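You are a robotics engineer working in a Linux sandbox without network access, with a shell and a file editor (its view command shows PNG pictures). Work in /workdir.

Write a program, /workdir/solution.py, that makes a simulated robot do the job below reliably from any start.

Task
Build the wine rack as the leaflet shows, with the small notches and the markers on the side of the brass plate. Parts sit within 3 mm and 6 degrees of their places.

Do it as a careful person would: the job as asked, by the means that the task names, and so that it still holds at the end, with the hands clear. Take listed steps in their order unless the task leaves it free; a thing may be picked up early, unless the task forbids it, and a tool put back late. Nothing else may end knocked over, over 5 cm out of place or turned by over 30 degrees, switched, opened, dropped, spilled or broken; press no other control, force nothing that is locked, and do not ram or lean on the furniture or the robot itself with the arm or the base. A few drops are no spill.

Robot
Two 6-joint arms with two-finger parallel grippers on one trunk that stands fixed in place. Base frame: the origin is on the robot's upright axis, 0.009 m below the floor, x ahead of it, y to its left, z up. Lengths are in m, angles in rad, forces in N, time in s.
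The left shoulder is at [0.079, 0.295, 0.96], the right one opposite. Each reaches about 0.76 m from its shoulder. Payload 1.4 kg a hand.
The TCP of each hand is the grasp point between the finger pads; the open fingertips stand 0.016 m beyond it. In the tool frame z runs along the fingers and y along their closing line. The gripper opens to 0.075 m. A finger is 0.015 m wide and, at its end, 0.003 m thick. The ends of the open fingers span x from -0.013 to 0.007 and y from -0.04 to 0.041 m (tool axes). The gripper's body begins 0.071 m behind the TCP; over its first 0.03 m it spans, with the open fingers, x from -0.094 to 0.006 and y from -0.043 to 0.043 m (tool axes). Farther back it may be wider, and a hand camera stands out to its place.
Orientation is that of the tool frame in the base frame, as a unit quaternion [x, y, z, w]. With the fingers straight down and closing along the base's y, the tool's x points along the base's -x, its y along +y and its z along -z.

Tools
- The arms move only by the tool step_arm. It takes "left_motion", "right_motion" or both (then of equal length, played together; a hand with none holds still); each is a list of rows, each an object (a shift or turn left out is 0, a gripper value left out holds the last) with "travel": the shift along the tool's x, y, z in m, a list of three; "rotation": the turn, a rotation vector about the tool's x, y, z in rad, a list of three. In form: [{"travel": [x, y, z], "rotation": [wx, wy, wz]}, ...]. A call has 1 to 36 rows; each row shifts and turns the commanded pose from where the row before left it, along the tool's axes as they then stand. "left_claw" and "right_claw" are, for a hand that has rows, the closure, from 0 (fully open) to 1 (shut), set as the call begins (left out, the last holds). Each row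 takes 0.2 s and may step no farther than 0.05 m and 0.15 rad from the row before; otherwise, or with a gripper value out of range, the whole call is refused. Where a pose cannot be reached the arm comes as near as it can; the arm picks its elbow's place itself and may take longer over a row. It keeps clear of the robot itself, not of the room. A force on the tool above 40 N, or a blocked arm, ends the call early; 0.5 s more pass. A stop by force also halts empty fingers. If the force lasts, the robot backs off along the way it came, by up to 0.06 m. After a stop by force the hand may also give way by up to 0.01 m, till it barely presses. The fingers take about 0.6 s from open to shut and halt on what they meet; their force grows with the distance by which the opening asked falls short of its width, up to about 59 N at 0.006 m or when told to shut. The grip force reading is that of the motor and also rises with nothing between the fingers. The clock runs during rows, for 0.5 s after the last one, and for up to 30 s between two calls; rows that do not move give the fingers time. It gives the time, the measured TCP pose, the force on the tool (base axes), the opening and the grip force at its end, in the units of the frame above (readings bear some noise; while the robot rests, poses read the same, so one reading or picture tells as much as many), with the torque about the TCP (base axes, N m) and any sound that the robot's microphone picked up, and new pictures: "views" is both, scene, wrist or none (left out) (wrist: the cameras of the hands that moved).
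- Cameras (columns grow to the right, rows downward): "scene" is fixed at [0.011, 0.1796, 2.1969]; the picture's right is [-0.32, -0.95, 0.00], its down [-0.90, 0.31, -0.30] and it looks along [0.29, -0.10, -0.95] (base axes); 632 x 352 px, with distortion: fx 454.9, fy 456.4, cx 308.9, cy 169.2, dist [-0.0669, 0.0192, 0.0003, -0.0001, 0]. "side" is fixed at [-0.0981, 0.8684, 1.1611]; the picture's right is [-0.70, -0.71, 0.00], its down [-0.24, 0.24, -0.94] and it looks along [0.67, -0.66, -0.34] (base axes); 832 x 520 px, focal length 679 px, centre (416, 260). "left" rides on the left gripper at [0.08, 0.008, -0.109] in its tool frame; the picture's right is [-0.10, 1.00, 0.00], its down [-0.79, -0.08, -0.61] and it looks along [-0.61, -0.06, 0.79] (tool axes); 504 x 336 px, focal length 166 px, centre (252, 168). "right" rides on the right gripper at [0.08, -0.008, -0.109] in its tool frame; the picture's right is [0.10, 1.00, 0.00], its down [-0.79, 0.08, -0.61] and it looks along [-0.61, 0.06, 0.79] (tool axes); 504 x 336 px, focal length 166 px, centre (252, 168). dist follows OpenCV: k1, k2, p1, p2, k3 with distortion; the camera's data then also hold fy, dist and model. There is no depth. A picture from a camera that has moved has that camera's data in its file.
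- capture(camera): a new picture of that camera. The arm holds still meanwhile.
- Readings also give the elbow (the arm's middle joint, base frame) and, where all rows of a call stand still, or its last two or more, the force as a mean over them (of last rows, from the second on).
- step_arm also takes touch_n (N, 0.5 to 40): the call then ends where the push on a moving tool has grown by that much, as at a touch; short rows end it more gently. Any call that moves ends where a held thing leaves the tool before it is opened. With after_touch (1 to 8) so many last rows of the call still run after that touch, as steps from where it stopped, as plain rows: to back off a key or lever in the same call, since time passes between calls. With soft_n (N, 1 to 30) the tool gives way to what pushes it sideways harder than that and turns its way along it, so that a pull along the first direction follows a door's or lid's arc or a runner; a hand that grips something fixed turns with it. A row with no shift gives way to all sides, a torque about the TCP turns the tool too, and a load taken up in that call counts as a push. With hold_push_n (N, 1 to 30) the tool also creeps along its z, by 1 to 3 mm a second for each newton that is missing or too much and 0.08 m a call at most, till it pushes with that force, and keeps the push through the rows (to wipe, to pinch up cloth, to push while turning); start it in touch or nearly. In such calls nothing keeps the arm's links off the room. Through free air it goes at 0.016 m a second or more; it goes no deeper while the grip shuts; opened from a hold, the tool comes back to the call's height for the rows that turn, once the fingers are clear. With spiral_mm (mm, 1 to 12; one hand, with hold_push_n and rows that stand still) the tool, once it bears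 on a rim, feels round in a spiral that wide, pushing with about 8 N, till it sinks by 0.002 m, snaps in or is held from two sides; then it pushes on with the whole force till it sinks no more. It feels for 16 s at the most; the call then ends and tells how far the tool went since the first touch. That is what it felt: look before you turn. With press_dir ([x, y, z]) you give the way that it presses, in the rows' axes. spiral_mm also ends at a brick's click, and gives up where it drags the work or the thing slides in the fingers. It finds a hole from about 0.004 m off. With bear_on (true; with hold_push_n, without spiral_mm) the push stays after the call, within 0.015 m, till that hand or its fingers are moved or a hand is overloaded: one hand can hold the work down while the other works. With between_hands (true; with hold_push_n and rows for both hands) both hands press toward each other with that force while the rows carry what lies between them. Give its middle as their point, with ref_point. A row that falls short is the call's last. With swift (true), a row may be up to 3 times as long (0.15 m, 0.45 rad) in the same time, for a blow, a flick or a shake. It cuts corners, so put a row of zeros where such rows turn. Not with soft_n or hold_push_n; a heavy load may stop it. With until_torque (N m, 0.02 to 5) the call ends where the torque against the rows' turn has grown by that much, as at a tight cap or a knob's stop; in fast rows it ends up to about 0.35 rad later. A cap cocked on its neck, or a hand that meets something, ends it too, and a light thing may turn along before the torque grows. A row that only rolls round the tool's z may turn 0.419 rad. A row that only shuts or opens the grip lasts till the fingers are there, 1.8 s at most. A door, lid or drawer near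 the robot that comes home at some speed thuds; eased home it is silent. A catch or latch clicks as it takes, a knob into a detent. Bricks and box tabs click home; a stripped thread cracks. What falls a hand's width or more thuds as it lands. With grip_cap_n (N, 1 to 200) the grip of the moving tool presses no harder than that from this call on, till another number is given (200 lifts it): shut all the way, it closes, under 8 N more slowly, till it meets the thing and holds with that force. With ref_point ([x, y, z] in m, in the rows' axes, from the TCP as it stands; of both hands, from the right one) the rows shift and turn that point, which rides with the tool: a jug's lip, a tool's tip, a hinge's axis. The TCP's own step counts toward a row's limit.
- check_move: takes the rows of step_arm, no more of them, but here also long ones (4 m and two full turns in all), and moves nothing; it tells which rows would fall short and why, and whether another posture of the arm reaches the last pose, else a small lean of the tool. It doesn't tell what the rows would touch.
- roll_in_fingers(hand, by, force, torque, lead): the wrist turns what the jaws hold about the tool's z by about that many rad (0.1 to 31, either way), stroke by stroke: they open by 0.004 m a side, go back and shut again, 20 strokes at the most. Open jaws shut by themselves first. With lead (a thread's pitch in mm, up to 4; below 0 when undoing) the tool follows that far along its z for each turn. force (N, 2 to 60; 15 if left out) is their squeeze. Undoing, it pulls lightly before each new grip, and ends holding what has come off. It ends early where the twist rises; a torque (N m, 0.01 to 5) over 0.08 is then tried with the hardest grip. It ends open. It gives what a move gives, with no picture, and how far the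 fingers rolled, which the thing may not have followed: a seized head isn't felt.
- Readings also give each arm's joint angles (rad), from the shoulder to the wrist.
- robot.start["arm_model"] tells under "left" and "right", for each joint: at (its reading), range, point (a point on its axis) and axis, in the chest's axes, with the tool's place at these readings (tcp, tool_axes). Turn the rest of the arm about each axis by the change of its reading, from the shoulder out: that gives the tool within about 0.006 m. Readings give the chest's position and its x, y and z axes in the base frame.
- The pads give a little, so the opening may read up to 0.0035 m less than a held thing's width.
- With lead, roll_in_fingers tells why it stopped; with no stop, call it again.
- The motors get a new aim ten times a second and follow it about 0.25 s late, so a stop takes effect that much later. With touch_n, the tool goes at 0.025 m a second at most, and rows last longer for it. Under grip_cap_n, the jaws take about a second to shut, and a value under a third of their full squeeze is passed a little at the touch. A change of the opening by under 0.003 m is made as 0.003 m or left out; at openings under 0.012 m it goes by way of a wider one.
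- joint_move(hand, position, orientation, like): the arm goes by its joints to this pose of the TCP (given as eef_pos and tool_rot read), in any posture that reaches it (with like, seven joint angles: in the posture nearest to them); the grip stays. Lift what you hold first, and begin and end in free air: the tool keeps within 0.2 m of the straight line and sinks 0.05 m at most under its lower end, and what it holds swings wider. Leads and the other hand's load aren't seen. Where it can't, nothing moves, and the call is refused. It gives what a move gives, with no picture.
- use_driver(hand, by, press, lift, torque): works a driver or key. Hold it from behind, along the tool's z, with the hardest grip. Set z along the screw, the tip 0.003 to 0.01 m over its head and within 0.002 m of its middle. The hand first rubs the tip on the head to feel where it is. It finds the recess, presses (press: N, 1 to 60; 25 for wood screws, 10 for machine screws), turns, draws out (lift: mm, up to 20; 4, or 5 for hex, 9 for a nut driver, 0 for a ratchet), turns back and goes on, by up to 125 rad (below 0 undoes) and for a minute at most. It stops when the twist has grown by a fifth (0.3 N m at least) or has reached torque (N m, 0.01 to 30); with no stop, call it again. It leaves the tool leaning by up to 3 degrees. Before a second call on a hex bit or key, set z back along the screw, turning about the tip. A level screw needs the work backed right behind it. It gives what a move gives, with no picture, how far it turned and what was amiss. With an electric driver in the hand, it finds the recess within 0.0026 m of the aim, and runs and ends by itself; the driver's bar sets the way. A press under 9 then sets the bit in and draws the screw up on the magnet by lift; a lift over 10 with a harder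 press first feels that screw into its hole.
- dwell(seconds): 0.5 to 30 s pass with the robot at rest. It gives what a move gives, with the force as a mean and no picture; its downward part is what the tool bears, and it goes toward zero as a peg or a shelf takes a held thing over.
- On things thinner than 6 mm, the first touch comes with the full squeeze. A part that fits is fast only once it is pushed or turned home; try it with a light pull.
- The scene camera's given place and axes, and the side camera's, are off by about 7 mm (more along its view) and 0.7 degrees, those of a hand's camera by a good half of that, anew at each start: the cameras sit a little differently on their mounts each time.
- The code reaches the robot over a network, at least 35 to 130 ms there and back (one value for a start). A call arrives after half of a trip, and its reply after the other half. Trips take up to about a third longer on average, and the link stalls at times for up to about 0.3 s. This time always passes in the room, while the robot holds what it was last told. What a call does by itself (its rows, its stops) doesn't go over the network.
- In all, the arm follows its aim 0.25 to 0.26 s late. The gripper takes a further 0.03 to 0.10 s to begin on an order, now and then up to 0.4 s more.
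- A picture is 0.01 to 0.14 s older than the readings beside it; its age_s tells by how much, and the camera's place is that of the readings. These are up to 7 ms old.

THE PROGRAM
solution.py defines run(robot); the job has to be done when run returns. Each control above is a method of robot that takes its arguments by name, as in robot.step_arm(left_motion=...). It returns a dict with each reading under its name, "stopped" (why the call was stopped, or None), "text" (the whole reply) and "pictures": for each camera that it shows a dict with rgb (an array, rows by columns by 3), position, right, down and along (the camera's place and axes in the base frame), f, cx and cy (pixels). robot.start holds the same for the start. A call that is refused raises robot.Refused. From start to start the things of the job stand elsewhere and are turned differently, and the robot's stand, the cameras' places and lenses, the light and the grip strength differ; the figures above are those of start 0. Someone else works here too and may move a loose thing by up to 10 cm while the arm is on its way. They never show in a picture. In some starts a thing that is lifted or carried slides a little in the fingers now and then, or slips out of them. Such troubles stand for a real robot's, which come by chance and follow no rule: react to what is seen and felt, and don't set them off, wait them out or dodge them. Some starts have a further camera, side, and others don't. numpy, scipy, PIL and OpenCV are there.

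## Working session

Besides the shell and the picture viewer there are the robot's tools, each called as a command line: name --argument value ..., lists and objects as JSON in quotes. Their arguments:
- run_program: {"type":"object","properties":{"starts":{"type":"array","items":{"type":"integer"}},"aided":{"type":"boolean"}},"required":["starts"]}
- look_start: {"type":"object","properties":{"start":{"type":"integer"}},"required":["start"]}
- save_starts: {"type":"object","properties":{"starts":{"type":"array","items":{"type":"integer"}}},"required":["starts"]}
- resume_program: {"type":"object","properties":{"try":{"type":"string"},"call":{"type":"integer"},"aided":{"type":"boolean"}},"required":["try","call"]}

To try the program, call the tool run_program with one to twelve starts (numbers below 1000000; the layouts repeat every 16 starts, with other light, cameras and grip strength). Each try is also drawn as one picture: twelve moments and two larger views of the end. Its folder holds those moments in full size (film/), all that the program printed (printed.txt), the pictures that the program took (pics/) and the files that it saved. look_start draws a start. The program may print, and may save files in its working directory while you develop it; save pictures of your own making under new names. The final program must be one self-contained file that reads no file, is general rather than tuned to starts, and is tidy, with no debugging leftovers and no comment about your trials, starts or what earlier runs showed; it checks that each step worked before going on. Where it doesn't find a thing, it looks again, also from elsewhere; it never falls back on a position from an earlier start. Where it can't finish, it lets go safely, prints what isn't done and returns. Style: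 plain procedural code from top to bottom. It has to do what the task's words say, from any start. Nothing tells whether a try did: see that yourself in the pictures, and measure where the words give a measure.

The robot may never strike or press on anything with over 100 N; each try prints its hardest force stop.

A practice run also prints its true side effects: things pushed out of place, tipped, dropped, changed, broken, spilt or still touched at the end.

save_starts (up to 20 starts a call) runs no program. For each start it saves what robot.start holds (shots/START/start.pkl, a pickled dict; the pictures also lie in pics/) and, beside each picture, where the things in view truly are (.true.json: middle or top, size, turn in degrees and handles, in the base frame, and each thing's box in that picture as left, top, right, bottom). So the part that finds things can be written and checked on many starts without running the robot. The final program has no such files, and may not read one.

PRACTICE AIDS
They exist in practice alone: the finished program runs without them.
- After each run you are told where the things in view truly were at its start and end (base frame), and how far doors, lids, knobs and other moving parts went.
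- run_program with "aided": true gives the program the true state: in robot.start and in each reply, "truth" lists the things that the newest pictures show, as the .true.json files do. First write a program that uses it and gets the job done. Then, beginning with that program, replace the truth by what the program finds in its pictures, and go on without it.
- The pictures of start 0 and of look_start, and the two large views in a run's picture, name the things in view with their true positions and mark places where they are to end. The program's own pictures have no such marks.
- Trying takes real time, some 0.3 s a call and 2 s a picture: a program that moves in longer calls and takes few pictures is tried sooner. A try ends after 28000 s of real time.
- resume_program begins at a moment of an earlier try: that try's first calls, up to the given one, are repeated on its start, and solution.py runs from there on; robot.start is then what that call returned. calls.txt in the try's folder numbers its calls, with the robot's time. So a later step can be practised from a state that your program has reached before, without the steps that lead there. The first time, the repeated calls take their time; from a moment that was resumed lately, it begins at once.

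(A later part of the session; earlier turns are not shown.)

```bash
cd /workdir && cat src/i_run.py src/h_act.py
```

```text
# ---------------------------------------------------------------- the job

LOOKOUTS = [(30, .3, .03, 20, 0, 0), (5, .42, .05, 35, 0, 15), (0, .3, 0, 5, -10, -60), (-35, .4, .03, 30, 0, 0),
            (-50, .29, 0, 5, 15, 50)]


def look_round():
    """Finds the things, and turns the base's axes so that the brass plate is on their -y side."""
    for arm in world.arms:
        park(arm)
    shots = [photograph('scene')]
    for arm in world.arms:
        for lookout in LOOKOUTS:
            travel(arm, posture(arm, *lookout))
            shots.append(photograph(arm.name))
        park(arm)
    study(shots)
    for thing in world.things:
        thing.misses = 0 if thing.found else 2
    if not (world.base.found or seek(world.base)):
        raise RuntimeError('the base was not found')
    votes = sum(brass_votes(view) for view in up_to_date([view for reply, view in shots]))
    for side in (-1, 1, -1, 1):
        if abs(votes) < 30:
            votes += sum(brass_votes(view) for view in look_at(plate_spots(side).mean(0), [], .001))
    debug('brass', votes)  #D
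    if votes < 0:
        assume(world.base, world.table, where(world.base) @ turn(2, np.pi), .3)


def look_at(spot, earlier, size):
    """Views a spot from close by and from a new side. Gives the view in a list, which is empty if there is none."""
    options = []
    for arm in world.arms:
        angles = world.random.uniform([-1.3, -.3, -.8, -1.9, -.7, -1.6], [1.3, 1.1, .9, -.25, .7, 1.6], (4000, 6))
        cameras = chain(arm.parent.local, angles)[6] @ world.cameras[arm.name].local
        eyes, local = cameras[:, :3, 3], carry(inv(cameras), spot[None])[:, 0]
        costs = 12 * abs(norm(local, axis=1) - .17 - size) + 4 * norm(unit(local) - unit(Z - .35 * Y), axis=1)
        for view in earlier:
            costs += 2 * np.exp(-4 * norm(unit(eyes - spot) - unit(view.frame[:3, 3] - spot), axis=1) ** 2)
        best = np.argsort(costs + 9 * (table_margin(eyes) < -.08))[:60]
        for index in best[route_gaps(arm, angles[best]) > .035]:
            ray = spot - eyes[index]
            if cast(found_things(), eyes[index], ray[None])[0][0] > 1 - size / norm(ray):
                options.append((costs[index], arm, angles[index]))
    for cost, arm, angles in sorted(options, key=lambda option: option[0])[:3]:
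        if park(other_arm(arm)) and travel(arm, angles):
            return [look(arm.name)]
    return []


def least_seen_spot(views, near):
    spots = table_spots(.03, .01) + .012 * Z
    seen = sum(np.minimum(visible_pixels(view, spots, Z), 20) for view in up_to_date(views))
    return spots[(seen + 60 * norm(spots - near, axis=1) + 10 * world.random.random(len(spots))).argmin()]


def middle_of(thing):
    return carry(where(thing), thing.shape.middle)[0]


def seek(thing):
    """Looks again for a thing that did not show where it was expected, from above and from close by."""
    debug('SEEK', tag(thing), thing.found)  #D
    before, last_seen, size, views = where(thing), middle_of(thing), norm(thing.shape.high) / 2 + .015, []
    for attempt in range(2 if thing.found else 0):
        views += look_at(last_seen, views, size)
        if thing.shown > 10 and not thing.amiss:
            thing.misses = 0
            return True
    thing.found, thing.slot = False, None
    for arm in world.arms:
        park(arm)
    views.append(look('scene'))
    spots = len(views[1:]) * [last_seen]
    for attempt in range(9):
        if detect(thing, views, fallen=True) and sum(norm(spot - middle_of(thing)) < .04 for spot in spots) > 1:
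            break
        spots.append(middle_of(thing) if thing.found else least_seen_spot(views, last_seen))
        thing.found = False
        views += look_at(spots[-1], views, size)
    if thing is world.base and thing.found and where(thing)[:3, 0] @ before[:3, 0] < 0:
        assume(thing, world.table, where(thing) @ turn(2, np.pi), .5)
    thing.misses = 0
    debug('SOUGHT', tag(thing), thing.found, to_six(where(thing)))  #D
    return thing.found


def doubtful_things():
    """The things that views have failed to show, other than those that carry the rack."""
    done = max([part.slot.step for part in world.parts if part.slot], default=0)
    return [thing for thing in world.things if thing.misses > 1 and (not thing.slot or thing.slot.step == done)]


def loose_parts():
    return [part for part in world.parts if part.found and not part.slot]


def vacant_slots(kind=None):
    return [slot for slot in world.slots
            if kind in (None, slot.kind) and not any(part.slot is slot for part in world.parts)]


def clear_away(parts):
    """Moves the first of these parts that can be moved to a free place."""
    for part in parts:
        slots = vacant_slots(part.kind)
        move = plan_move(part, slots[-4:], rack_before(slots[-1], world.site), must_rest=True)
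        if move:
            carry_out(move)
            return True
    return False


def is_in_the_way(part, margin):
    """Whether the base would push a part, or the growing rack would shut it off."""
    if clearance(carry_balls(where(part), part.shape.balls), world.reserved) < margin:
        return True
    return picking_cost(part, blocks_of(fixtures() + [rack_bulk(part.kind)])) > 2 + picking_cost(part, blocks_of(fixtures()))


def picking_cost(part, blocks):
    return holds_at(part, where(part)[None], blocks)[0].min()


def bring_base():
    """Does the next thing toward having the base at its site. Tells whether it is there."""
    path = slide_path(where(world.base), world.site, 12)
    world.reserved = blocks_of([(world.base.shape, frame) for frame in path])
    if norm(to_six(inv(world.site) @ where(world.base)) * np.repeat([1, .15], 3)) < .025 or world.base.failures > 4:
        return True
    margin = .02 + .005 * world.base.failures
    if not clear_away([part for part in loose_parts() if part.failures < 4 and is_in_the_way(part, margin)]):
        slide_base(path)
        world.base.failures += 1
    return False


def mount_next():
    """Does the next thing toward filling a slot of the current step, the farthest first."""
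    world.site = where(world.base)
    world.reserved = blocks_of([(world.base.shape, world.site)])
    slots = [slot for slot in vacant_slots() if slot.step == vacant_slots()[0].step]
    slot = max(slots, key=lambda slot: (world.site @ slot.local)[0, 3])
    parts = [part for part in loose_parts() if part.kind == slot.kind]
    for direct in (True, False):
        moves = [plan_move(part, [slot], obstacles(part), direct=direct) for part in parts]
        moves = [move for move in moves if move and (move.cost < 5 or not direct)]
        if moves:
            carry_out(min(moves, key=lambda move: move.cost + move.part.failures))
            return
    if not (any(make_way_to(part) for part in parts)
            or any(seek(part) for part in world.parts if part.kind == slot.kind and not part.found)):
        raise RuntimeError(f'no {slot.kind} can be brought to the rack')


def make_way_to(part):
    """Clears away a neighbour that keeps the hand from a part, or draws the part nearer."""
    if np.isinf(picking_cost(part, blocks_of(fixtures() + [rack_bulk()]))) and rake_in(part):
        return True
    others = [other for other in loose_parts() if other is not part and norm(middle_of(other) - middle_of(part)) < .2]
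    others.sort(key=lambda other: norm(middle_of(other) - middle_of(part))
                - min(picking_cost(part, blocks_of(fixtures() + [(other.shape, where(other))])), 9))
    return clear_away(others) or rake_in(part)


def build(robot):
    if not DBG.resumed:  #D
        set_up(robot)
        look_round()
        world.site = choose_site()
    for action in range(DBG.turns):
        debug_save()  #D
        holders = [arm for arm in world.arms if held_by(arm)]
        if holders:
            put_aside(holders[0])
        elif doubtful_things():
            seek(doubtful_things()[0])
        elif not world.placed:
            world.placed = bring_base()
        elif vacant_slots():
            mount_next()
        else:
            break


def run(robot):
    robot = debug_start(robot)  #D
    try:
        build(robot)
    except RuntimeError as trouble:
        print('Stopped:', trouble)
    debug_save()  #D
    for arm in world.arms:
        park(arm)
    print('Not mounted: ' + ', '.join(slot.kind for slot in vacant_slots()) if vacant_slots() else 'The rack is built.')


# ---------------------------------------------------------------- handling parts

def reach_for(arm, thing, grip, width):
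    """Lowers the open fingers round a thing, looking on the way, and shuts them. Tells whether they hold it."""
    planned = where(thing) @ grip
    set_opening(arm, approach_opening(width))
    if not travel_to(arm, raised(planned, HOVER)):
        return False
    for height, tolerance in ((.03, .005), (0, .0025)):
        look(arm.name)
        thing.misses += thing.amiss
        tool = where(thing) @ grip
        if doubtful_things() or miss(arm, planned, tool) > .012 or not settle_at(arm, raised(tool, height), tolerance):
            break
    else:
        set_opening(arm, 0)
        debug('grip', tag(thing), arm.opening)  #D
        if -.004 < arm.opening - width < .002:
            return True
        set_opening(arm, approach_opening(max(width, arm.opening)))
        thing.misses = 2
    ease(arm, raised(planned, HOVER))
    return False


def pick_up(move):
    arm, part = move.arm, move.part
    if not reach_for(arm, part, move.grip, move.width):
        return False
    attach(part, arm)
    world.covariance[part.span, part.span] += in_own_axes(part, where(arm), [.0005, .004, .0005, .03, .005, .03])
    constrain(part, where(arm) @ inv(move.grip), where(arm), [1, .0003, 1, .005, 1, .005])
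    part.slot = None
    withdraw(arm, HOVER)
    return still_holds(arm)


def still_holds(arm):
    """Looks whether the part is in the fingers, and where."""
    part = held_by(arm)
    if arm.opening < .008:
        attach(part, world.table)
        part.found, part.misses = False, 2
        debug('DROPPED', tag(part))  #D
        return False
    look(arm.name)
    return not part.amiss


def aim(move, height):
    """The tool pose that holds the part this high over its goal."""
    return raised(where(move.onto) @ move.goal, height) @ inv(move.part.local)


def height_over_goal(move):
    ends = np.outer((-.9, .9), X) * move.part.shape.high
    return (carry(where(move.part), ends) - carry(where(move.onto) @ move.goal, ends))[:, 2].max()


def let_go(arm, onto):
    ease(arm, where(arm))
    part = held_by(arm)
    attach(part, onto)
    loosen(part, .3)
    set_opening(arm, approach_opening(arm.opening))


def withdraw(arm, height):
    """Lifts the hand straight up, by as much of the height as the arm reaches."""
    tools = raised(where(arm), np.linspace(height, 0, 13))
    ease(arm, tools[(angles_for(arm.parent.local, tools)[1] > .001).argmax()], .007)


def set_down(move):
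    arm, part = move.arm, move.part
    if not (travel_to(arm, aim(move, HOVER)) and (still_holds(arm) or part.found)):
        return False
    if not settle_at(arm, aim(move, .008), .005) or not press(arm, aim(move, -.002), 2):
        return False
    debug('down', 1000 * height_over_goal(move))  #D
    let_go(arm, world.table)
    constrain(part, where(world.table) @ move.goal, pose(where(part)[:3, 3]), [1, 1, .0002, .002, .002, 1])
    withdraw(arm, HOVER)
    look(arm.name)
    return not part.amiss


def line_up(arm, tool, tolerance):
    """Holds the part a little higher, where a nod of the shoulder alone brings the tool to this pose."""
    angles = angles_for(arm.parent.local, tool)[0]
    nod = np.eye(6)[1] / norm((tool - arm.shoulder)[:2, 3])

    def is_close(leeway):
        arc = chain(arm.parent.local, true_angles(arm) + np.outer(np.arange(.001, .012, .0003), nod))[6]
        return miss(arm, tool, arc).min() < leeway * tolerance

    return settle(arm, chain(arm.parent.local, angles - .0065 * nod)[6], is_close)


def nod_down(move, height):
    """Lowers the part by the shoulder alone, while friction keeps the other joints exactly as they are."""
    arm = move.arm
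    reach = norm((where(arm) - arm.shoulder)[:2, 3])
    for surplus in (.02, .033, .046):
        if height_over_goal(move) < height + .002:
            break
        nod = (height_over_goal(move) - height) / reach + surplus + (arm.angles - arm.command - arm.sag)[1]
        if not step([arm], [arm.command + np.outer(np.linspace(.4, 1, 4), np.eye(6)[1] * nod)]):
            return False
    return True


def engage(move):
    """Starts the held part onto its pegs or its rail, and tells whether it sank."""
    arm, lead = move.arm, lead_of(move.part.kind)
    for attempt in range(7):
        offset = turn(2, 2.4 * attempt)[:3, 0] * (.0018 if attempt > 1 else 0)
        if not (line_up(arm, aim(move, lead), .004) and still_holds(arm)
                and line_up(arm, pose(offset) @ aim(move, lead - .0007), .001)):
            return False
        debug('above', 1000 * to_six(inv(where(move.onto) @ move.goal) @ where(move.part)))  #D
        if not nod_down(move, lead - .004):
            return False
        debug('nodded', 1000 * to_six(inv(where(move.onto) @ move.goal) @ where(move.part)))  #D
        for force in (3, 7):
            if not press(arm, aim(move, lead - .01), force):
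                return False
            debug('pressed', force, 1000 * to_six(inv(where(move.onto) @ move.goal) @ where(move.part)))  #D
            if height_over_goal(move) < lead - .005:
                return True
        debug('BLOCKED', attempt)  #D
        withdraw(arm, .008)
    return False


def push_home(move):
    for force in (6, 10, 15, 20):
        if not (press(move.arm, aim(move, -.001), force) and still_holds(move.arm)):
            return False
        debug('pressed', force, 1000 * to_six(inv(where(move.onto) @ move.goal) @ where(move.part)))  #D
        if height_over_goal(move) < .0012 + force / 20000:
            return True
    return False


def mount(move):
    arm, part, lift = move.arm, move.part, lead_of(move.part.kind) + .025
    if not (travel_to(arm, aim(move, lift)) and still_holds(arm)):
        return False
    if not (engage(move) and push_home(move)):
        withdraw(arm, lift)
        return False
    let_go(arm, world.base)
    part.slot = move.slot
    slide = .01 if part.kind in MARKERS else .0004
    constrain(part, where(world.base) @ move.goal, where(part), [slide, .0004, .0003, .004, .004, .004])
    withdraw(arm, HOVER)
    look(arm.name)
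    debug('MOUNTED', tag(part), 1000 * to_six(inv(move.goal) @ part.local), part.match)  #D
    part.misses += part.amiss
    return not part.amiss


def carry_out(move):
    debug('MOVE', tag(move.part), move.arm.name, 'slot' if move.slot else 'table', move.cost, (where(move.onto) @ move.goal)[:3, 3])  #D
    park(other_arm(move.arm))
    if not (pick_up(move) and (mount(move) if move.slot else set_down(move))):
        debug('FAILED', tag(move.part))  #D
        move.part.failures += 1


def put_aside(arm):
    """Sets a part that could not be mounted on the table, as it is held."""
    part = held_by(arm)
    debug('ASIDE', tag(part))  #D
    if still_holds(arm) or part.found:
        places = free_places(part, nearest_rest(part), 600)
        blocks = obstacles(part, [rack_bulk()])
        costs = tool_costs(arm, places @ inv(part.local), approach_opening(arm.opening), blocks, HOVER)
        if np.isfinite(costs).any():
            set_down(Bag(arm=arm, part=part, onto=world.table, goal=inv(where(world.table)) @ places[costs.argmin()]))


def rake_in(part):
    """Draws a part that lies too far off for a grasp toward the robot. Tells whether there was a way to."""
    plan = plan_raking(part)
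    if not plan:
        return False
    arm, tool, pull = plan
    debug('RAKE', tag(part), arm.name, tool[:3, 2:].T.ravel(), pull[:3, 3])  #D
    grip = inv(where(part)) @ tool
    park(other_arm(arm))
    set_opening(arm, 0)
    if travel_to(arm, raised(tool, HOVER)):
        look(arm.name)
        if not part.amiss and miss(arm, tool, where(part) @ grip) < .008:
            tool = where(part) @ grip
            if settle_at(arm, raised(tool, .003), .003) and press(arm, raised(tool, -.006), 0):
                ease(arm, pull @ raised(tool, -.006), .008)
            withdraw(arm, HOVER)
            part.found, part.misses = False, 2
    part.failures += .5
    return True


def slide_base(path):
    """Draws the base along a path by two of its pegs, as far as the hands can follow."""
    holds = plan_slide(path, obstacles())
    count = min(hold.steps for hold in holds) if holds else 0
    debug('SLIDE', holds and [(hold.peg, int(hold.steps), round(hold.cost)) for hold in holds])  #D
    if count < 3:
        return False
    if all(reach_for(arm, world.base, hold.local, 2 * PEG_RADIUS) for arm, hold in zip(world.arms, holds)):
        grips = [inv(where(world.base)) @ where(arm) for arm in world.arms]
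        frames = slide_path(where(world.base), path[count - 1], 29)
        paths = [np.array([command_for(arm, angles) for angles in angles_for(arm.parent.local, frames @ grip)[0]])
                 for arm, grip in zip(world.arms, grips)]
        if step(world.arms, [shaken(path) for path in paths]):
            debug('lag', [np.round(1000 * (arm.angles - arm.command)) for arm in world.arms])  #D
            step(world.arms, [shaken(np.linspace(arm.command, 2 * arm.command - arm.angles, 6)) for arm in world.arms])
        for arm in world.arms:
            ease(arm, where(arm))
        before = np.array([(where(world.base) @ grip)[:3, 3] for grip in grips]) * [1, 1, 0]
        after = np.array([where(arm)[:3, 3] for arm in world.arms]) * [1, 1, 0]
        swing = np.arctan2(*(after[1] - after[0])[1::-1]) - np.arctan2(*(before[1] - before[0])[1::-1])
        assume(world.base, world.table, pose(after.mean(0), swing * Z) @ pose(-before.mean(0)) @ where(world.base), 1)
    for arm in world.arms:
        if arm.opening < .02:
            set_opening(arm, approach_opening(arm.opening))
            withdraw(arm, HOVER)
            look(arm.name)
    debug('slid', to_six(inv(world.site) @ where(world.base)))  #D
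    return True
```

```bash
cd /workdir && cat src/f_plan.py src/g_move.py
```

```text
# ---------------------------------------------------------------- planning

FAR, HOVER = .04, .06


def rack_slots():
    """Each part's place on the base, in the leaflet's steps. The brass plate is on the base's -y side."""
    steps = []
    for level, marker in enumerate(MARKERS):
        foot = BASE_HEIGHT + level * (RAIL_HEIGHT + POST_HEIGHT)
        top = foot + RAIL_HEIGHT
        steps.append([('neck rail', pose([0, -PEG_Y, foot])), ('bottle rail', pose([0, PEG_Y, foot]))])
        steps.append([(marker, pose([0, -PEG_Y, top + MARKER_ROOF - MARKER_HEIGHT]))])
        if level < 2:
            steps.append([('post', pose(corner * [PEG_X, PEG_Y, 0] + top * Z)) for corner in CORNERS])
        else:
            steps.append([('top bar', pose([x, 0, top], np.pi / 2 * Z)) for x in (-PEG_X, PEG_X)])
    return [Bag(step=number, kind=kind, local=local) for number, step in enumerate(steps) for kind, local in step]


def symmetries(kind):
    count = 24 if kind in ('post', 'base') else 2
    return turn(2, np.arange(count) * 2 * np.pi / count)


def grasps_of(kind):
    """The ways to hold a part. Only those with a finite mounting cost can press it home."""
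    grasps = []

    def add(spot, tilts, width, mounting=(1, 0), extra=0, spin=0, back=0):
        for tilt in tilts:
            local = pose(spot, spin * Z) @ turn(1, np.pi - np.radians(tilt)) @ pose(-back * Z)
            cost = .4 * (tilt / 45) ** 2 if mounting[0] <= tilt <= mounting[1] else np.inf
            grasps.append(Bag(local=local, width=width, extra=extra, mounting=cost))

    if kind == 'base':
        add((0, 0, .009), range(0, 56, 5), 2 * PEG_RADIUS, back=.011)
    elif kind == 'post':
        add((0, 0, .04), range(-48, 65, 8), .024, (-48, 56))
        add((0, 0, .035), (-90, -70, 75, 90), .024, back=.006)
    elif kind in MARKERS:
        add((0, 0, .021), range(-48, 49, 8), .0305, (-48, 40))
        add((0, 0, .024), range(-48, 49, 12), .0356, extra=1.5, spin=np.pi / 2)
    elif kind in RAILS:
        add((0, 0, .028), range(-48, 49, 8), .024, (-48, 32))
        add((-.085, 0, .028), range(0, 49, 12), .024, extra=1)
        add((-.108, 0, .031), range(42, 55, 3), .024, extra=2, back=.003)
    else:
        add((0, 0, .01), range(-48, 41, 8), .024, (-48, 32), back=.009)
        add((-.055, 0, .01), range(0, 41, 10), .024, extra=.7, back=.009)
        add((-.078, 0, .012), range(30, 49, 3), .024, extra=1.5, back=.009)
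    return grasps


def blocks_of(placed):
    """Blocks for pairs of shape and pose: each one's pose, half sizes and rounding."""
    blocks = [(frame @ local, size) for shape, frame in placed for local, size in shape.blocks]
    return np.reshape([block[0] for block in blocks], (-1, 4, 4)), np.reshape([block[1] for block in blocks], (-1, 4))


def obstacles(ignored=None, more=()):
    placed = [(thing.shape, where(thing)) for thing in found_things() if thing is not ignored and thing.kind != 'leaflet']
    return blocks_of(placed + fixtures() + list(more))


def clearance(balls, blocks):
    """The least gap between each set of balls and the blocks, FAR at the most."""
    frames, sizes = blocks
    flat, middles = balls.reshape(-1, 4), frames[:, :3, 3]
    gaps = np.full(len(flat), FAR)
    extents = (abs(frames[:, :3, :3]) * sizes[:, None, :3]).sum(2) + sizes[:, 3:] + FAR
    lows, highs = (flat[:, :3] - flat[:, 3:]).T.copy(), (flat[:, :3] + flat[:, 3:]).T.copy()
    for frame, size, low, high in zip(frames, sizes, middles - extents, middles + extents):
        near = np.flatnonzero((lows[1] < high[1]) & (highs[1] > low[1]) & (lows[2] < high[2]))
        near = near[(lows[0, near] < high[0]) & (highs[0, near] > low[0])]
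        beyond = abs((flat[near, :3] - frame[:3, 3]) @ frame[:3, :3]) - size[:3]
        aside = np.hypot(*np.maximum(beyond[:, :2], 0).T) + np.minimum(beyond[:, :2].max(1), 0) - size[3]
        distance = np.hypot(np.maximum(aside, 0), np.maximum(beyond[:, 2], 0))
        distance += np.minimum(np.maximum(aside, beyond[:, 2]), 0)
        gaps[near] = np.minimum(gaps[near], distance - flat[near, 3])
    return gaps.reshape(balls.shape[:-1]).min(-1)


def ball_gap(balls, others):
    centres, more = balls[..., :3], np.swapaxes(others, -1, -2)
    squares = (centres ** 2).sum(-1, keepdims=True) + (more[..., :3, :] ** 2).sum(-2, keepdims=True)
    gaps = np.sqrt(abs(squares - 2 * centres @ more[..., :3, :])) - balls[..., 3:] - more[..., 3:, :]
    return gaps.min((-1, -2))


def strain(arm, tools):
    """Joint angles for tool poses, and a cost that grows toward the arm's limits and is infinite beyond."""
    angles, slack = angles_for(arm.parent.local, tools)
    margin = np.minimum(angles - arm.local[0] - LOWEST, HIGHEST - angles + arm.local[0]).min(-1)
    costs = .012 / np.maximum(slack, 1e-3) + .06 / np.maximum(margin, 1e-3) + .3 * (angles[..., 4] / 1.1) ** 4
    return angles, np.where((slack > .003) & (margin > .07), costs, np.inf)


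def tool_costs(arm, tools, opening, blocks, lift):
    """The cost of bringing the open hand down to each tool pose from a little above it."""
    angles, costs = strain(arm, tools)
    costs = np.maximum(costs, strain(arm, raised(tools, lift))[1] / 2).ravel()
    usable = np.flatnonzero(np.isfinite(costs))
    for some in np.array_split(usable, len(usable) // 3000 + 1):
        pieces = arm_balls(chain(arm.parent.local, angles.reshape(-1, 6)[some]), opening)
        balls = np.concatenate(pieces[1:] + [pieces[-1][:, -1:] + [0, 0, rise, 0] for rise in (lift / 2, lift)], -2)
        floor = (balls[..., 2] - 1.2 * balls[..., 3]).min(-1) - table_height()
        gap = np.minimum(clearance(balls * [1, 1, 1, 1.15], blocks), ball_gap(pieces[-1], np.concatenate(pieces[:2], -2)))
        costs[some] += np.where((gap > .002) & (floor > 0), .006 / np.maximum(gap, .002), np.inf)
    return costs.reshape(tools.shape[:-2])


def holds_at(part, frames, blocks, mounting=False):
    """For each pose of a part, each arm and each grasp: the least cost, and the tool's pose for it."""
    grasps = grasps_of(part.kind)
    tools = frames[:, None, None] @ (symmetries(part.kind) @ np.array([grasp.local for grasp in grasps])[:, None])
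    lift = lead_of(part.kind) + .025 if mounting else HOVER
    costs = np.stack([tool_costs(arm, tools, approach_opening(grasps[0].width), blocks, lift)
                      for arm in world.arms], 1)
    tools = np.take_along_axis(tools[:, None], costs.argmin(-1)[..., None, None, None], 3)[:, :, :, 0]
    return costs.min(-1) + [grasp.mounting if mounting else grasp.extra for grasp in grasps], tools


def approach_opening(width):
    return max(width + .018, .035)


def lead_of(kind):
    """How far above its place a part first touches the rack."""
    return MARKER_HEIGHT - MARKER_ROOF if kind in MARKERS else PEG_HEIGHT


def free_places(part, rest, count):
    """Poses on the table with room around them, outside what is kept free."""
    spots = table_spots(.01, .04)
    reach = np.min([norm(spots[:, :2] - arm.shoulder[:2, 3], axis=1) for arm in world.arms], 0)
    spots = spots[(reach < .6) & (spots[:, 0] > .22)]
    frames = pose(spots[world.random.integers(len(spots), size=25 * count)],
                  world.random.uniform(0, 2 * np.pi, (25 * count, 1)) * Z) @ rest
    balls = carry_balls(frames, part.shape.balls[::2])
    room = np.minimum(clearance(balls, obstacles(part)), clearance(balls, world.reserved))
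    return frames[(room > .03) & (table_margin(balls[..., :3]).min(1) > .025)][:count]


def slot_frames(slots, base):
    return base @ np.array([slot.local for slot in slots])


def plan_move(part, slots, rack, must_rest=False, direct=False):
    """The first move of the cheapest way to bring a part to one of the slots, by way of the table if need be."""
    start, start_tools = holds_at(part, where(part)[None], obstacles(part))
    start += 2 * np.isinf(holds_at(part, where(part)[None], blocks_of([rack_bulk()]))[0]) * world.placed
    start += min(part.failures, 4) * (.4 * world.random.random(start.shape) + world.random.random((2, 1)))
    goal, goal_tools = holds_at(part, world.site @ np.array([slot.local for slot in slots]), rack, True)
    onward, tools, resting = goal, goal_tools, must_rest or (not direct and (start + goal).min() > 5)
    if resting and np.isfinite(start).any():
        rests = [pose()] + ([] if where(part)[2, 2] > .9 else [nearest_rest(part)])
        places = np.concatenate([free_places(part, rest, 120 if part.kind == 'post' else 500) for rest in rests])
        between, between_tools = holds_at(part, places, obstacles(part, [rack_bulk(part.kind if must_rest else None)]))
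        remaining = goal.min(0)
        for stop in range(3):
            from_place = 2.5 + (between + remaining).min((1, 2))
            remaining = np.minimum(remaining, (between + from_place[:, None, None]).min(0, initial=np.inf))
        from_place = np.minimum(from_place, 20 if must_rest else np.inf) + 2 * norm(places[:, :3, 3] - where(part)[:3, 3], axis=1)
        detour = between + from_place[:, None, None]
        resting = must_rest or (start + detour).min(initial=np.inf) < (start + goal).min()
        if resting:
            onward, tools = detour, between_tools
    costs = start + onward
    if not np.isfinite(costs).any():
        return None
    place, arm, grasp = np.unravel_index(costs.argmin(), costs.shape)
    grip = inv(where(part)) @ start_tools[0, arm, grasp]
    goal = inv(where(world.table) if resting else world.site) @ tools[place, arm, grasp] @ inv(grip)
    return Bag(part=part, arm=world.arms[arm], width=grasps_of(part.kind)[grasp].width, grip=grip, goal=goal,
               cost=costs.min(), onto=world.table if resting else world.base, slot=None if resting else slots[place])


def plan_raking(part):
    """An arm, the pose in which its shut fingers reach behind a far part or else onto it, and the way to draw."""
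    options, frame, shape = [], where(part), part.shape
    shares, beyond, tilts, rolls = lattice(np.linspace(-.8, .8, 9), (0, .025, .03, .035, .04, .045, .05),
                                           np.radians(np.arange(30, 71, 5)), np.radians(np.arange(-90, 91, 45))).T
    spots = carry(frame, shape.middle + np.outer(shares * shape.high[0], X))
    heights = np.where(beyond, table_height() + .008, carry(frame, shape.inside)[:, 2].max() + .006)
    for arm in world.arms:
        bearings = turn(2, np.arctan2(*(spots - arm.shoulder[:3, 3]).T[1::-1]))
        tips = np.c_[(spots + beyond[:, None] * bearings[:, :3, 0])[:, :2], heights]
        tools = pose(tips) @ bearings @ turn(1, -tilts) @ turn(2, rolls) @ turn(1, np.pi) @ pose(-.016 * Z)
        costs = np.where(beyond, tool_costs(arm, tools, 0, obstacles(), HOVER),
                         tool_costs(arm, tools, 0, obstacles(part), HOVER) + 6) + 4 * abs(shares)
        best = costs.argmin()
        pulls = pose(np.outer(np.arange(0, .26, .01), -bearings[best, :3, 0]))
        gaps = clearance(carry_balls(pulls @ frame, shape.balls), obstacles(part))
        free = (gaps > min(gaps[0] - .004, .02)) & np.isfinite(tool_costs(arm, pulls @ tools[best], 0, obstacles(part), HOVER))
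        free &= norm((pulls @ tools[best] - arm.shoulder)[:, :2, 3], axis=1) > .47
        if free[:6].all():
            options.append((costs[best], arm, tools[best], pulls[np.cumprod(free).sum() - 1]))
    return min(options, key=lambda option: option[0])[1:] if options else None


def nearest_rest(part):
    """The way to lie on the table, with the middle over the origin, that is closest to how a part is turned."""
    up = where(part)[2, :3]
    faces = np.array([Z, unit(up * [1, 1, 0])]) if part.kind == 'post' else BOX_FACES
    face = faces[(faces @ up).argmax()]
    way = pose(rotation=unit(np.cross(face, Z) + 1e-9 * X) * np.arccos(face[2]))
    points = carry(way, np.vstack([part.shape.edges[:, :3], 0 * Z]))
    return pose(-np.r_[carry(way, part.shape.middle)[0, :2], points[:, 2].min()]) @ way


def rack_before(slot, base):
    """The blocks of the rack as it stands when that slot's step begins."""
    return blocks_of([(world.base.shape, base)] + [(world.shapes[other.kind], base @ other.local)
                                                   for other in world.slots if other.step < slot.step])


def slot_costs(slot, sites):
    """For each pose of the base, the least cost of mounting that slot's part."""
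    grasps = [grasp for grasp in grasps_of(slot.kind) if np.isfinite(grasp.mounting)]
    tools = slot.local @ symmetries(slot.kind)[:, None] @ np.array([grasp.local for grasp in grasps])
    hand = np.vstack(hand_balls(approach_opening(grasps[0].width))) * [1, 1, 1, 1.15]
    gaps = clearance(carry_balls(tools, hand), rack_before(slot, np.eye(4)))
    fixed = (.006 / np.maximum(gaps, .002) + [grasp.mounting for grasp in grasps])[gaps > .003]
    supply = np.mean([where(part)[1, 3] for part in world.parts if part.kind == slot.kind and part.found] or [0])
    costs = []
    for arm in world.arms:
        placed = sites[:, None] @ tools[gaps > .003]
        effort = np.maximum(strain(arm, placed)[1], strain(arm, raised(placed, .04))[1] / 2)
        costs.append((effort + fixed).min(1) + (.6 if slot.kind in RAILS and supply * arm.side < -.1 else 0))
    return np.min(costs, 0)


def slide_path(first, last, count):
    shares = np.linspace(0, 1, count)[:, None]
    swing = heading(inv(first) @ last)[..., None, None]
    return pose(shares * (last - first)[..., None, :3, 3]) @ first @ pose(rotation=shares * swing * Z)


def choose_site():
    """Where the base should stand: every slot in easy reach, and few parts in the way."""
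    base = where(world.base)
    grid = lattice(np.arange(.3, .58, .015), np.arange(-.2, .21, .025), np.radians(np.arange(-90, 91, 7.5)))
    sites = np.concatenate([base[None], pose(np.c_[grid[:, :2], np.full(len(grid), base[2, 3])], (grid[:, 2:] + heading(base)) * Z)])
    sites = sites[table_margin(carry(sites, CORNERS * world.base.shape.high)).min(1) > 0]
    paths = slide_path(base, sites, 7)
    gaps = clearance(carry_balls(paths, world.base.shape.balls[::8]), blocks_of(fixtures()))
    clear = gaps.min(1) >= np.minimum(gaps[:, 0] - .002, .03)
    sites, backs = sites[clear], inv(paths[clear])
    totals = 2 * norm(sites[:, :3, 3] - base[:3, 3], axis=1) + .3 * abs(heading(inv(base) @ sites))
    for part in world.parts:
        if part.found:
            points = carry(backs, carry(where(part), np.outer(np.linspace(-1, 1, 5), X) * part.shape.high))
            totals += .35 * ((abs(points[..., :2]) - world.base.shape.high[:2]).max(-1).min((1, 2)) < .03)
    for slot in world.slots[::-1]:
        totals += .25 * slot_costs(slot, sites) ** 2
        best = np.argsort(totals)[:max(100, len(sites) // 2)]
        sites, totals = sites[best], totals[best]
    debug('site', to_six(base), to_six(sites[0]), totals[0], np.round([slot_costs(slot, sites[:1])[0] for slot in world.slots], 1))  #D
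    return sites[0]


def plan_slide(path, blocks):
    """The pegs and grasps by which the two hands can draw the base farthest along a path."""
    grasps = grasps_of('base')
    local = (pose(CORNERS * [PEG_X, PEG_Y, 0] + BASE_HEIGHT * Z)[:, None, None] @ symmetries('base')[:, None]
             @ np.array([grasp.local for grasp in grasps])).reshape(4, -1, 4, 4)
    options = []
    for arm in world.arms:
        costs = np.maximum.accumulate(tool_costs(arm, path[:, None, None] @ local, .035, blocks, HOVER))
        worth = np.minimum(costs, 20).sum(0)
        options.append([Bag(peg=peg, local=local[peg, index], cost=worth[peg, index],
                            steps=np.isfinite(costs[:, peg, index]).sum(),
                            balls=carry_balls(local[peg, index], np.vstack(hand_balls(.035)[2:])))
                        for peg in range(4) for index in np.argsort(worth[peg])[:12]])
    pairs = [(left, right) for left in options[0] for right in options[1]
             if left.peg != right.peg and ball_gap(left.balls, right.balls) > .035]
    return min(pairs, key=lambda pair: pair[0].cost + pair[1].cost - 40 * min(pair[0].steps, pair[1].steps), default=None)


def other_arm(arm):
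    return world.arms[arm.side > 0]


def route_gaps(arm, angles):
    """The least gap that the arm, with what it holds, leaves to anything at each set of joint angles."""
    frames, held, other = chain(arm.parent.local, angles), held_by(arm), other_arm(arm)
    pieces = arm_balls(frames, arm.opening)
    outlying = np.concatenate([pieces[-1]] + ([carry_balls(frames[6] @ held.local, held.shape.balls)] if held else []), -2)
    balls = np.concatenate(pieces[1:-1] + [outlying], -2)
    bulky = np.vstack([piece[piece[:, 3] > .012] for piece in arm_balls(link_frames(other), other.opening)])
    return np.min([clearance(balls, obstacles(held)), (balls[..., 2] - balls[..., 3]).min(-1) - table_height() - .045,
                   ball_gap(balls[..., ::3, :], bulky) - .03,
                   ball_gap(outlying[..., 3::3, :], np.concatenate(pieces[:2], -2)) + .01], 0)


def plan_route(arm, goal):
    """Joint angles to pass through on a short way to the goal that keeps clear of everything."""
    ends = np.array([true_angles(arm), goal])
    tools, end_gaps = chain(arm.parent.local, ends)[6], route_gaps(arm, ends)
    inward = unit((arm.shoulder[:3, 3] - tools[:, :3, 3]) * [1, 1, 0])
    routes = np.linspace(*ends, 5)[None]
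    for generation in range(45):
        angles = np.concatenate([np.linspace(routes[:, leg], routes[:, leg + 1], 15, axis=1)[:, 1:] for leg in range(4)], 1)
        from_ends = norm(chain(arm.parent.local, angles)[6][..., None, :3, 3] - tools[:, :3, 3], axis=-1)
        lack = np.maximum(np.minimum((end_gaps - .002 + .25 * from_ends).min(-1), .035) - route_gaps(arm, angles), 0)
        legs = norm(np.diff(routes, axis=1) * [.4, .4, .3, .15, .1, .05], axis=2)
        worst = lack.max(1)
        order = np.argsort((legs * (1 + 100 * lack.reshape(-1, 4, 14).mean(2))).sum(1) + 10 * worst + 2000 * worst ** 2)
        best, shortfall = routes[order[0]], worst[order[0]]
        if shortfall < .001 + .0003 * generation and generation not in (1, 2, 3):
            break
        rises, pulls = world.random.random((2, 60, 2, 1)) ** 2
        shifts = .3 * rises * Z + .25 * pulls ** 2 * inward + world.random.normal(size=(60, 2, 3)) * .03 * pulls
        vias, costs = strain(arm, pose(shifts) @ tools)
        vias = vias[np.isfinite(costs).all(1)][:30 if generation < 2 else 10]
        middles = vias.mean(1) + world.random.random((len(vias), 1)) ** 3 * [0, -.9, 0, .6, 0, 0]
        nudges = world.random.normal(size=(20, 3, 6)) * .3 * world.random.random((20, 3, 1)) ** 3
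        vias = np.concatenate([np.insert(vias, 1, middles, axis=1), routes[world.random.choice(order[:3], 20), 1:4] + nudges])
        vias = np.clip(vias, LOWEST + .07 + arm.local[0], HIGHEST - .07 + arm.local[0])
        routes = np.concatenate([routes[order[:3]], np.insert(vias, [0, 3], ends, axis=1)])
    debug('   route', generation, shortfall, end_gaps) if generation > 8 else None  #D
    return best if shortfall < .02 else None


def rack_bulk(kind=None):
    """A block round the rack at its site, as high as it is now or when the last part of a kind is due."""
    slot = (vacant_slots(kind) or world.slots[-1:])[-1 if kind else 0]
    top = slot.local[2, 3] + world.shapes[slot.kind].high[2]
    return Bag(blocks=[(pose(), (*world.base.shape.high[:2] + .008, top, 0))]), world.site


def fixtures():
    """Shapes and poses of what stays where it is."""
    leaflets = [(thing.shape, where(thing)) for thing in found_things() if thing.kind == 'leaflet']
    return leaflets + [(Bag(blocks=[SHELF]), np.eye(4))]


# ---------------------------------------------------------------- moving the arms

PARKED = (40, .19, .07, 10)


def rows_of(path):
    tools = chain(np.eye(4), path)[6]
    rows = inv(tools[..., :-1, :, :]) @ tools[..., 1:, :, :]
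    return to_six(rows.reshape(-1, 4, 4)).reshape(rows.shape[:-2] + (6,))


def row_sizes(path):
    """Each row's share of the longest that is allowed."""
    rows = rows_of(path)
    return np.maximum(norm(rows[..., :3], axis=-1) / .05, norm(rows[..., 3:], axis=-1) / .15)


def step(arms, paths, **options):
    """Takes arms through sets of motor angles, one row to a set, and tells whether they went all the way."""
    paths = np.array([np.vstack([arm.command, path]) for arm, path in zip(arms, paths)])
    while row_sizes(paths).max() > .98:
        long = np.flatnonzero(row_sizes(paths).max(0) > .98)
        paths = np.insert(paths, long + 1, (paths[:, long] + paths[:, long + 1]) / 2, axis=1)
    for first in range(0, paths.shape[1] - 1, 36):
        for arm, path in zip(arms, paths[:, first:first + 37]):
            arm.command = path[-1]
            options[arm.name + '_motion'] = [{'travel': row[:3], 'rotation': row[3:]} for row in rows_of(path).tolist()]
        reply = world.robot.step_arm(**options)
        take_readings(reply)
        if reply['stopped'] or 'out of reach' in reply['text']:
            debug('STOPPED', reply['stopped'], [line for line in reply['text'].split('\n') if 'reach' in line])  #D
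            for arm in arms:
                arm.command = arm.angles
            return False
    return True


def set_opening(arm, opening):
    if abs(opening - arm.opening) > .003:
        step([arm], [np.tile(arm.command, (4, 1))], **{arm.name + '_claw': 1 - min(opening / FULL_OPENING, 1)})


def command_for(arm, angles):
    return angles - angle_errors(arm, angles - arm.local[0]) - arm.sag


def travel(arm, goal):
    """Moves through free air to these joint angles."""
    route = plan_route(arm, goal)
    if route is None:
        debug('NO ROUTE', arm.name, goal)  #D
        return False
    arm.sag = .4 * arm.sag
    stops = [arm.command] + [command_for(arm, angles) for angles in route[1:]]
    path = np.vstack([np.linspace(first, last, 60) for first, last in zip(stops, stops[1:])])
    rows = np.cumsum(row_sizes(path) / .45)
    shares = np.linspace(0, 1, int(rows[-1]) + 3)[1:]
    shares -= .06 * np.sin(2 * np.pi * shares)
    path = path[1 + np.searchsorted(rows, shares * rows[-1] - 1e-9)]
    speeds = np.diff(np.vstack([arm.command, path]), axis=0)
    leads = FRICTION_BAND * np.tanh(speeds / .005) + speeds * np.repeat([0, .6], 3)
    if step([arm], [np.vstack([path + leads, path[-1]])]) and abs(arm.angles - arm.command).max() < .08:
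        return True
    debug('ASTRAY', arm.angles - arm.command)  #D
    arm.command = arm.angles
    return False


def travel_to(arm, tool):
    return travel(arm, angles_for(arm.parent.local, tool)[0])


def park(arm):
    goal = posture(arm, *PARKED)
    return abs(true_angles(arm) - goal).max() < .1 or travel(arm, goal)


def shaken(path):
    """A path with a tremor that dies away at its end, which keeps the joints from sticking."""
    sizes = np.r_[np.full(len(path), .85), np.linspace(1, .42, 6), 0] * (-1) ** np.arange(len(path) + 7)[::-1]
    tremor = TREMOR * (1 + .04 * abs(weight_torques(path[-1])))
    return np.vstack([path, np.tile(path[-1], (7, 1))]) + np.outer(sizes, tremor)


def straight_path(arm, tool, spacing):
    first, last = chain(arm.shoulder, np.array([arm.command, command_for(arm, angles_for(arm.parent.local, tool)[0])]))[6]
    count = int(norm(to_six(inv(first) @ last) * np.repeat([1, .1], 3)) / spacing) + 2
    return angles_for(arm.shoulder, blend(first, last, np.linspace(0, 1, count)[1:]))[0]


def ease(arm, tool, spacing=.005):
    return step([arm], [shaken(straight_path(arm, tool, spacing))])


def miss(arm, tool, reached):
    """How far apart two tool poses have the fingertips, or the ends of the held part's foot."""
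    part = held_by(arm)
    points = carry(part.local, np.outer((-.9, .9), X) * part.shape.high) if part else .016 * Z[None]
    return norm((carry(tool, points) - carry(reached, points)) * [1, 1, .4], axis=-1).max(-1)


def settle(arm, tool, is_close):
    """Brings the hand to a pose in free air, learning by how much the arm trails its command."""
    for attempt in range(12):
        if is_close(1 + attempt / 10):
            break
        if not ease(arm, tool) or miss(arm, tool, where(arm)) > .015:
            return False
        debug('   settle', round(1000 * miss(arm, tool, where(arm)), 1), np.round(1000 * (arm.angles - arm.command - arm.sag)), np.round(1000 * arm.sag))  #D
        arm.sag = np.clip(arm.sag + (arm.angles - arm.command - arm.sag) * max(1 / (1.8 + attempt), .25), -.035, .035)
    return True


def settle_at(arm, tool, tolerance):
    return settle(arm, tool, lambda leeway: miss(arm, tool, where(arm)) < leeway * tolerance)


def press(arm, tool, force):
    """Goes toward a pose and bears down with about that force, by leading each soft joint by its share."""
    frames = link_frames(arm)
    lead = -force * jacobian(frames, frames[6][:3, 3])[2] / STIFFNESS
    goal = command_for(arm, angles_for(arm.parent.local, tool)[0]) + lead
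    return step([arm], [shaken(np.linspace(arm.command, goal, 7)[1:])])


def photograph(name):
    reply = world.robot.dwell(seconds=.5)
    take_readings(reply)
    return reply, make_view(name, world.robot.capture(camera=name)['pictures'][name])


def look(name):
    view = photograph(name)[1]
    debug_before(view)  #D
    observe(view)
    debug_after(view)  #D
    for thing in found_things():
        if thing.shown > 10:
            thing.misses = thing.amiss * (thing.misses + (2 if thing.shown > 25 and thing.match + thing.tinted < .5 else .6))
    return view
```

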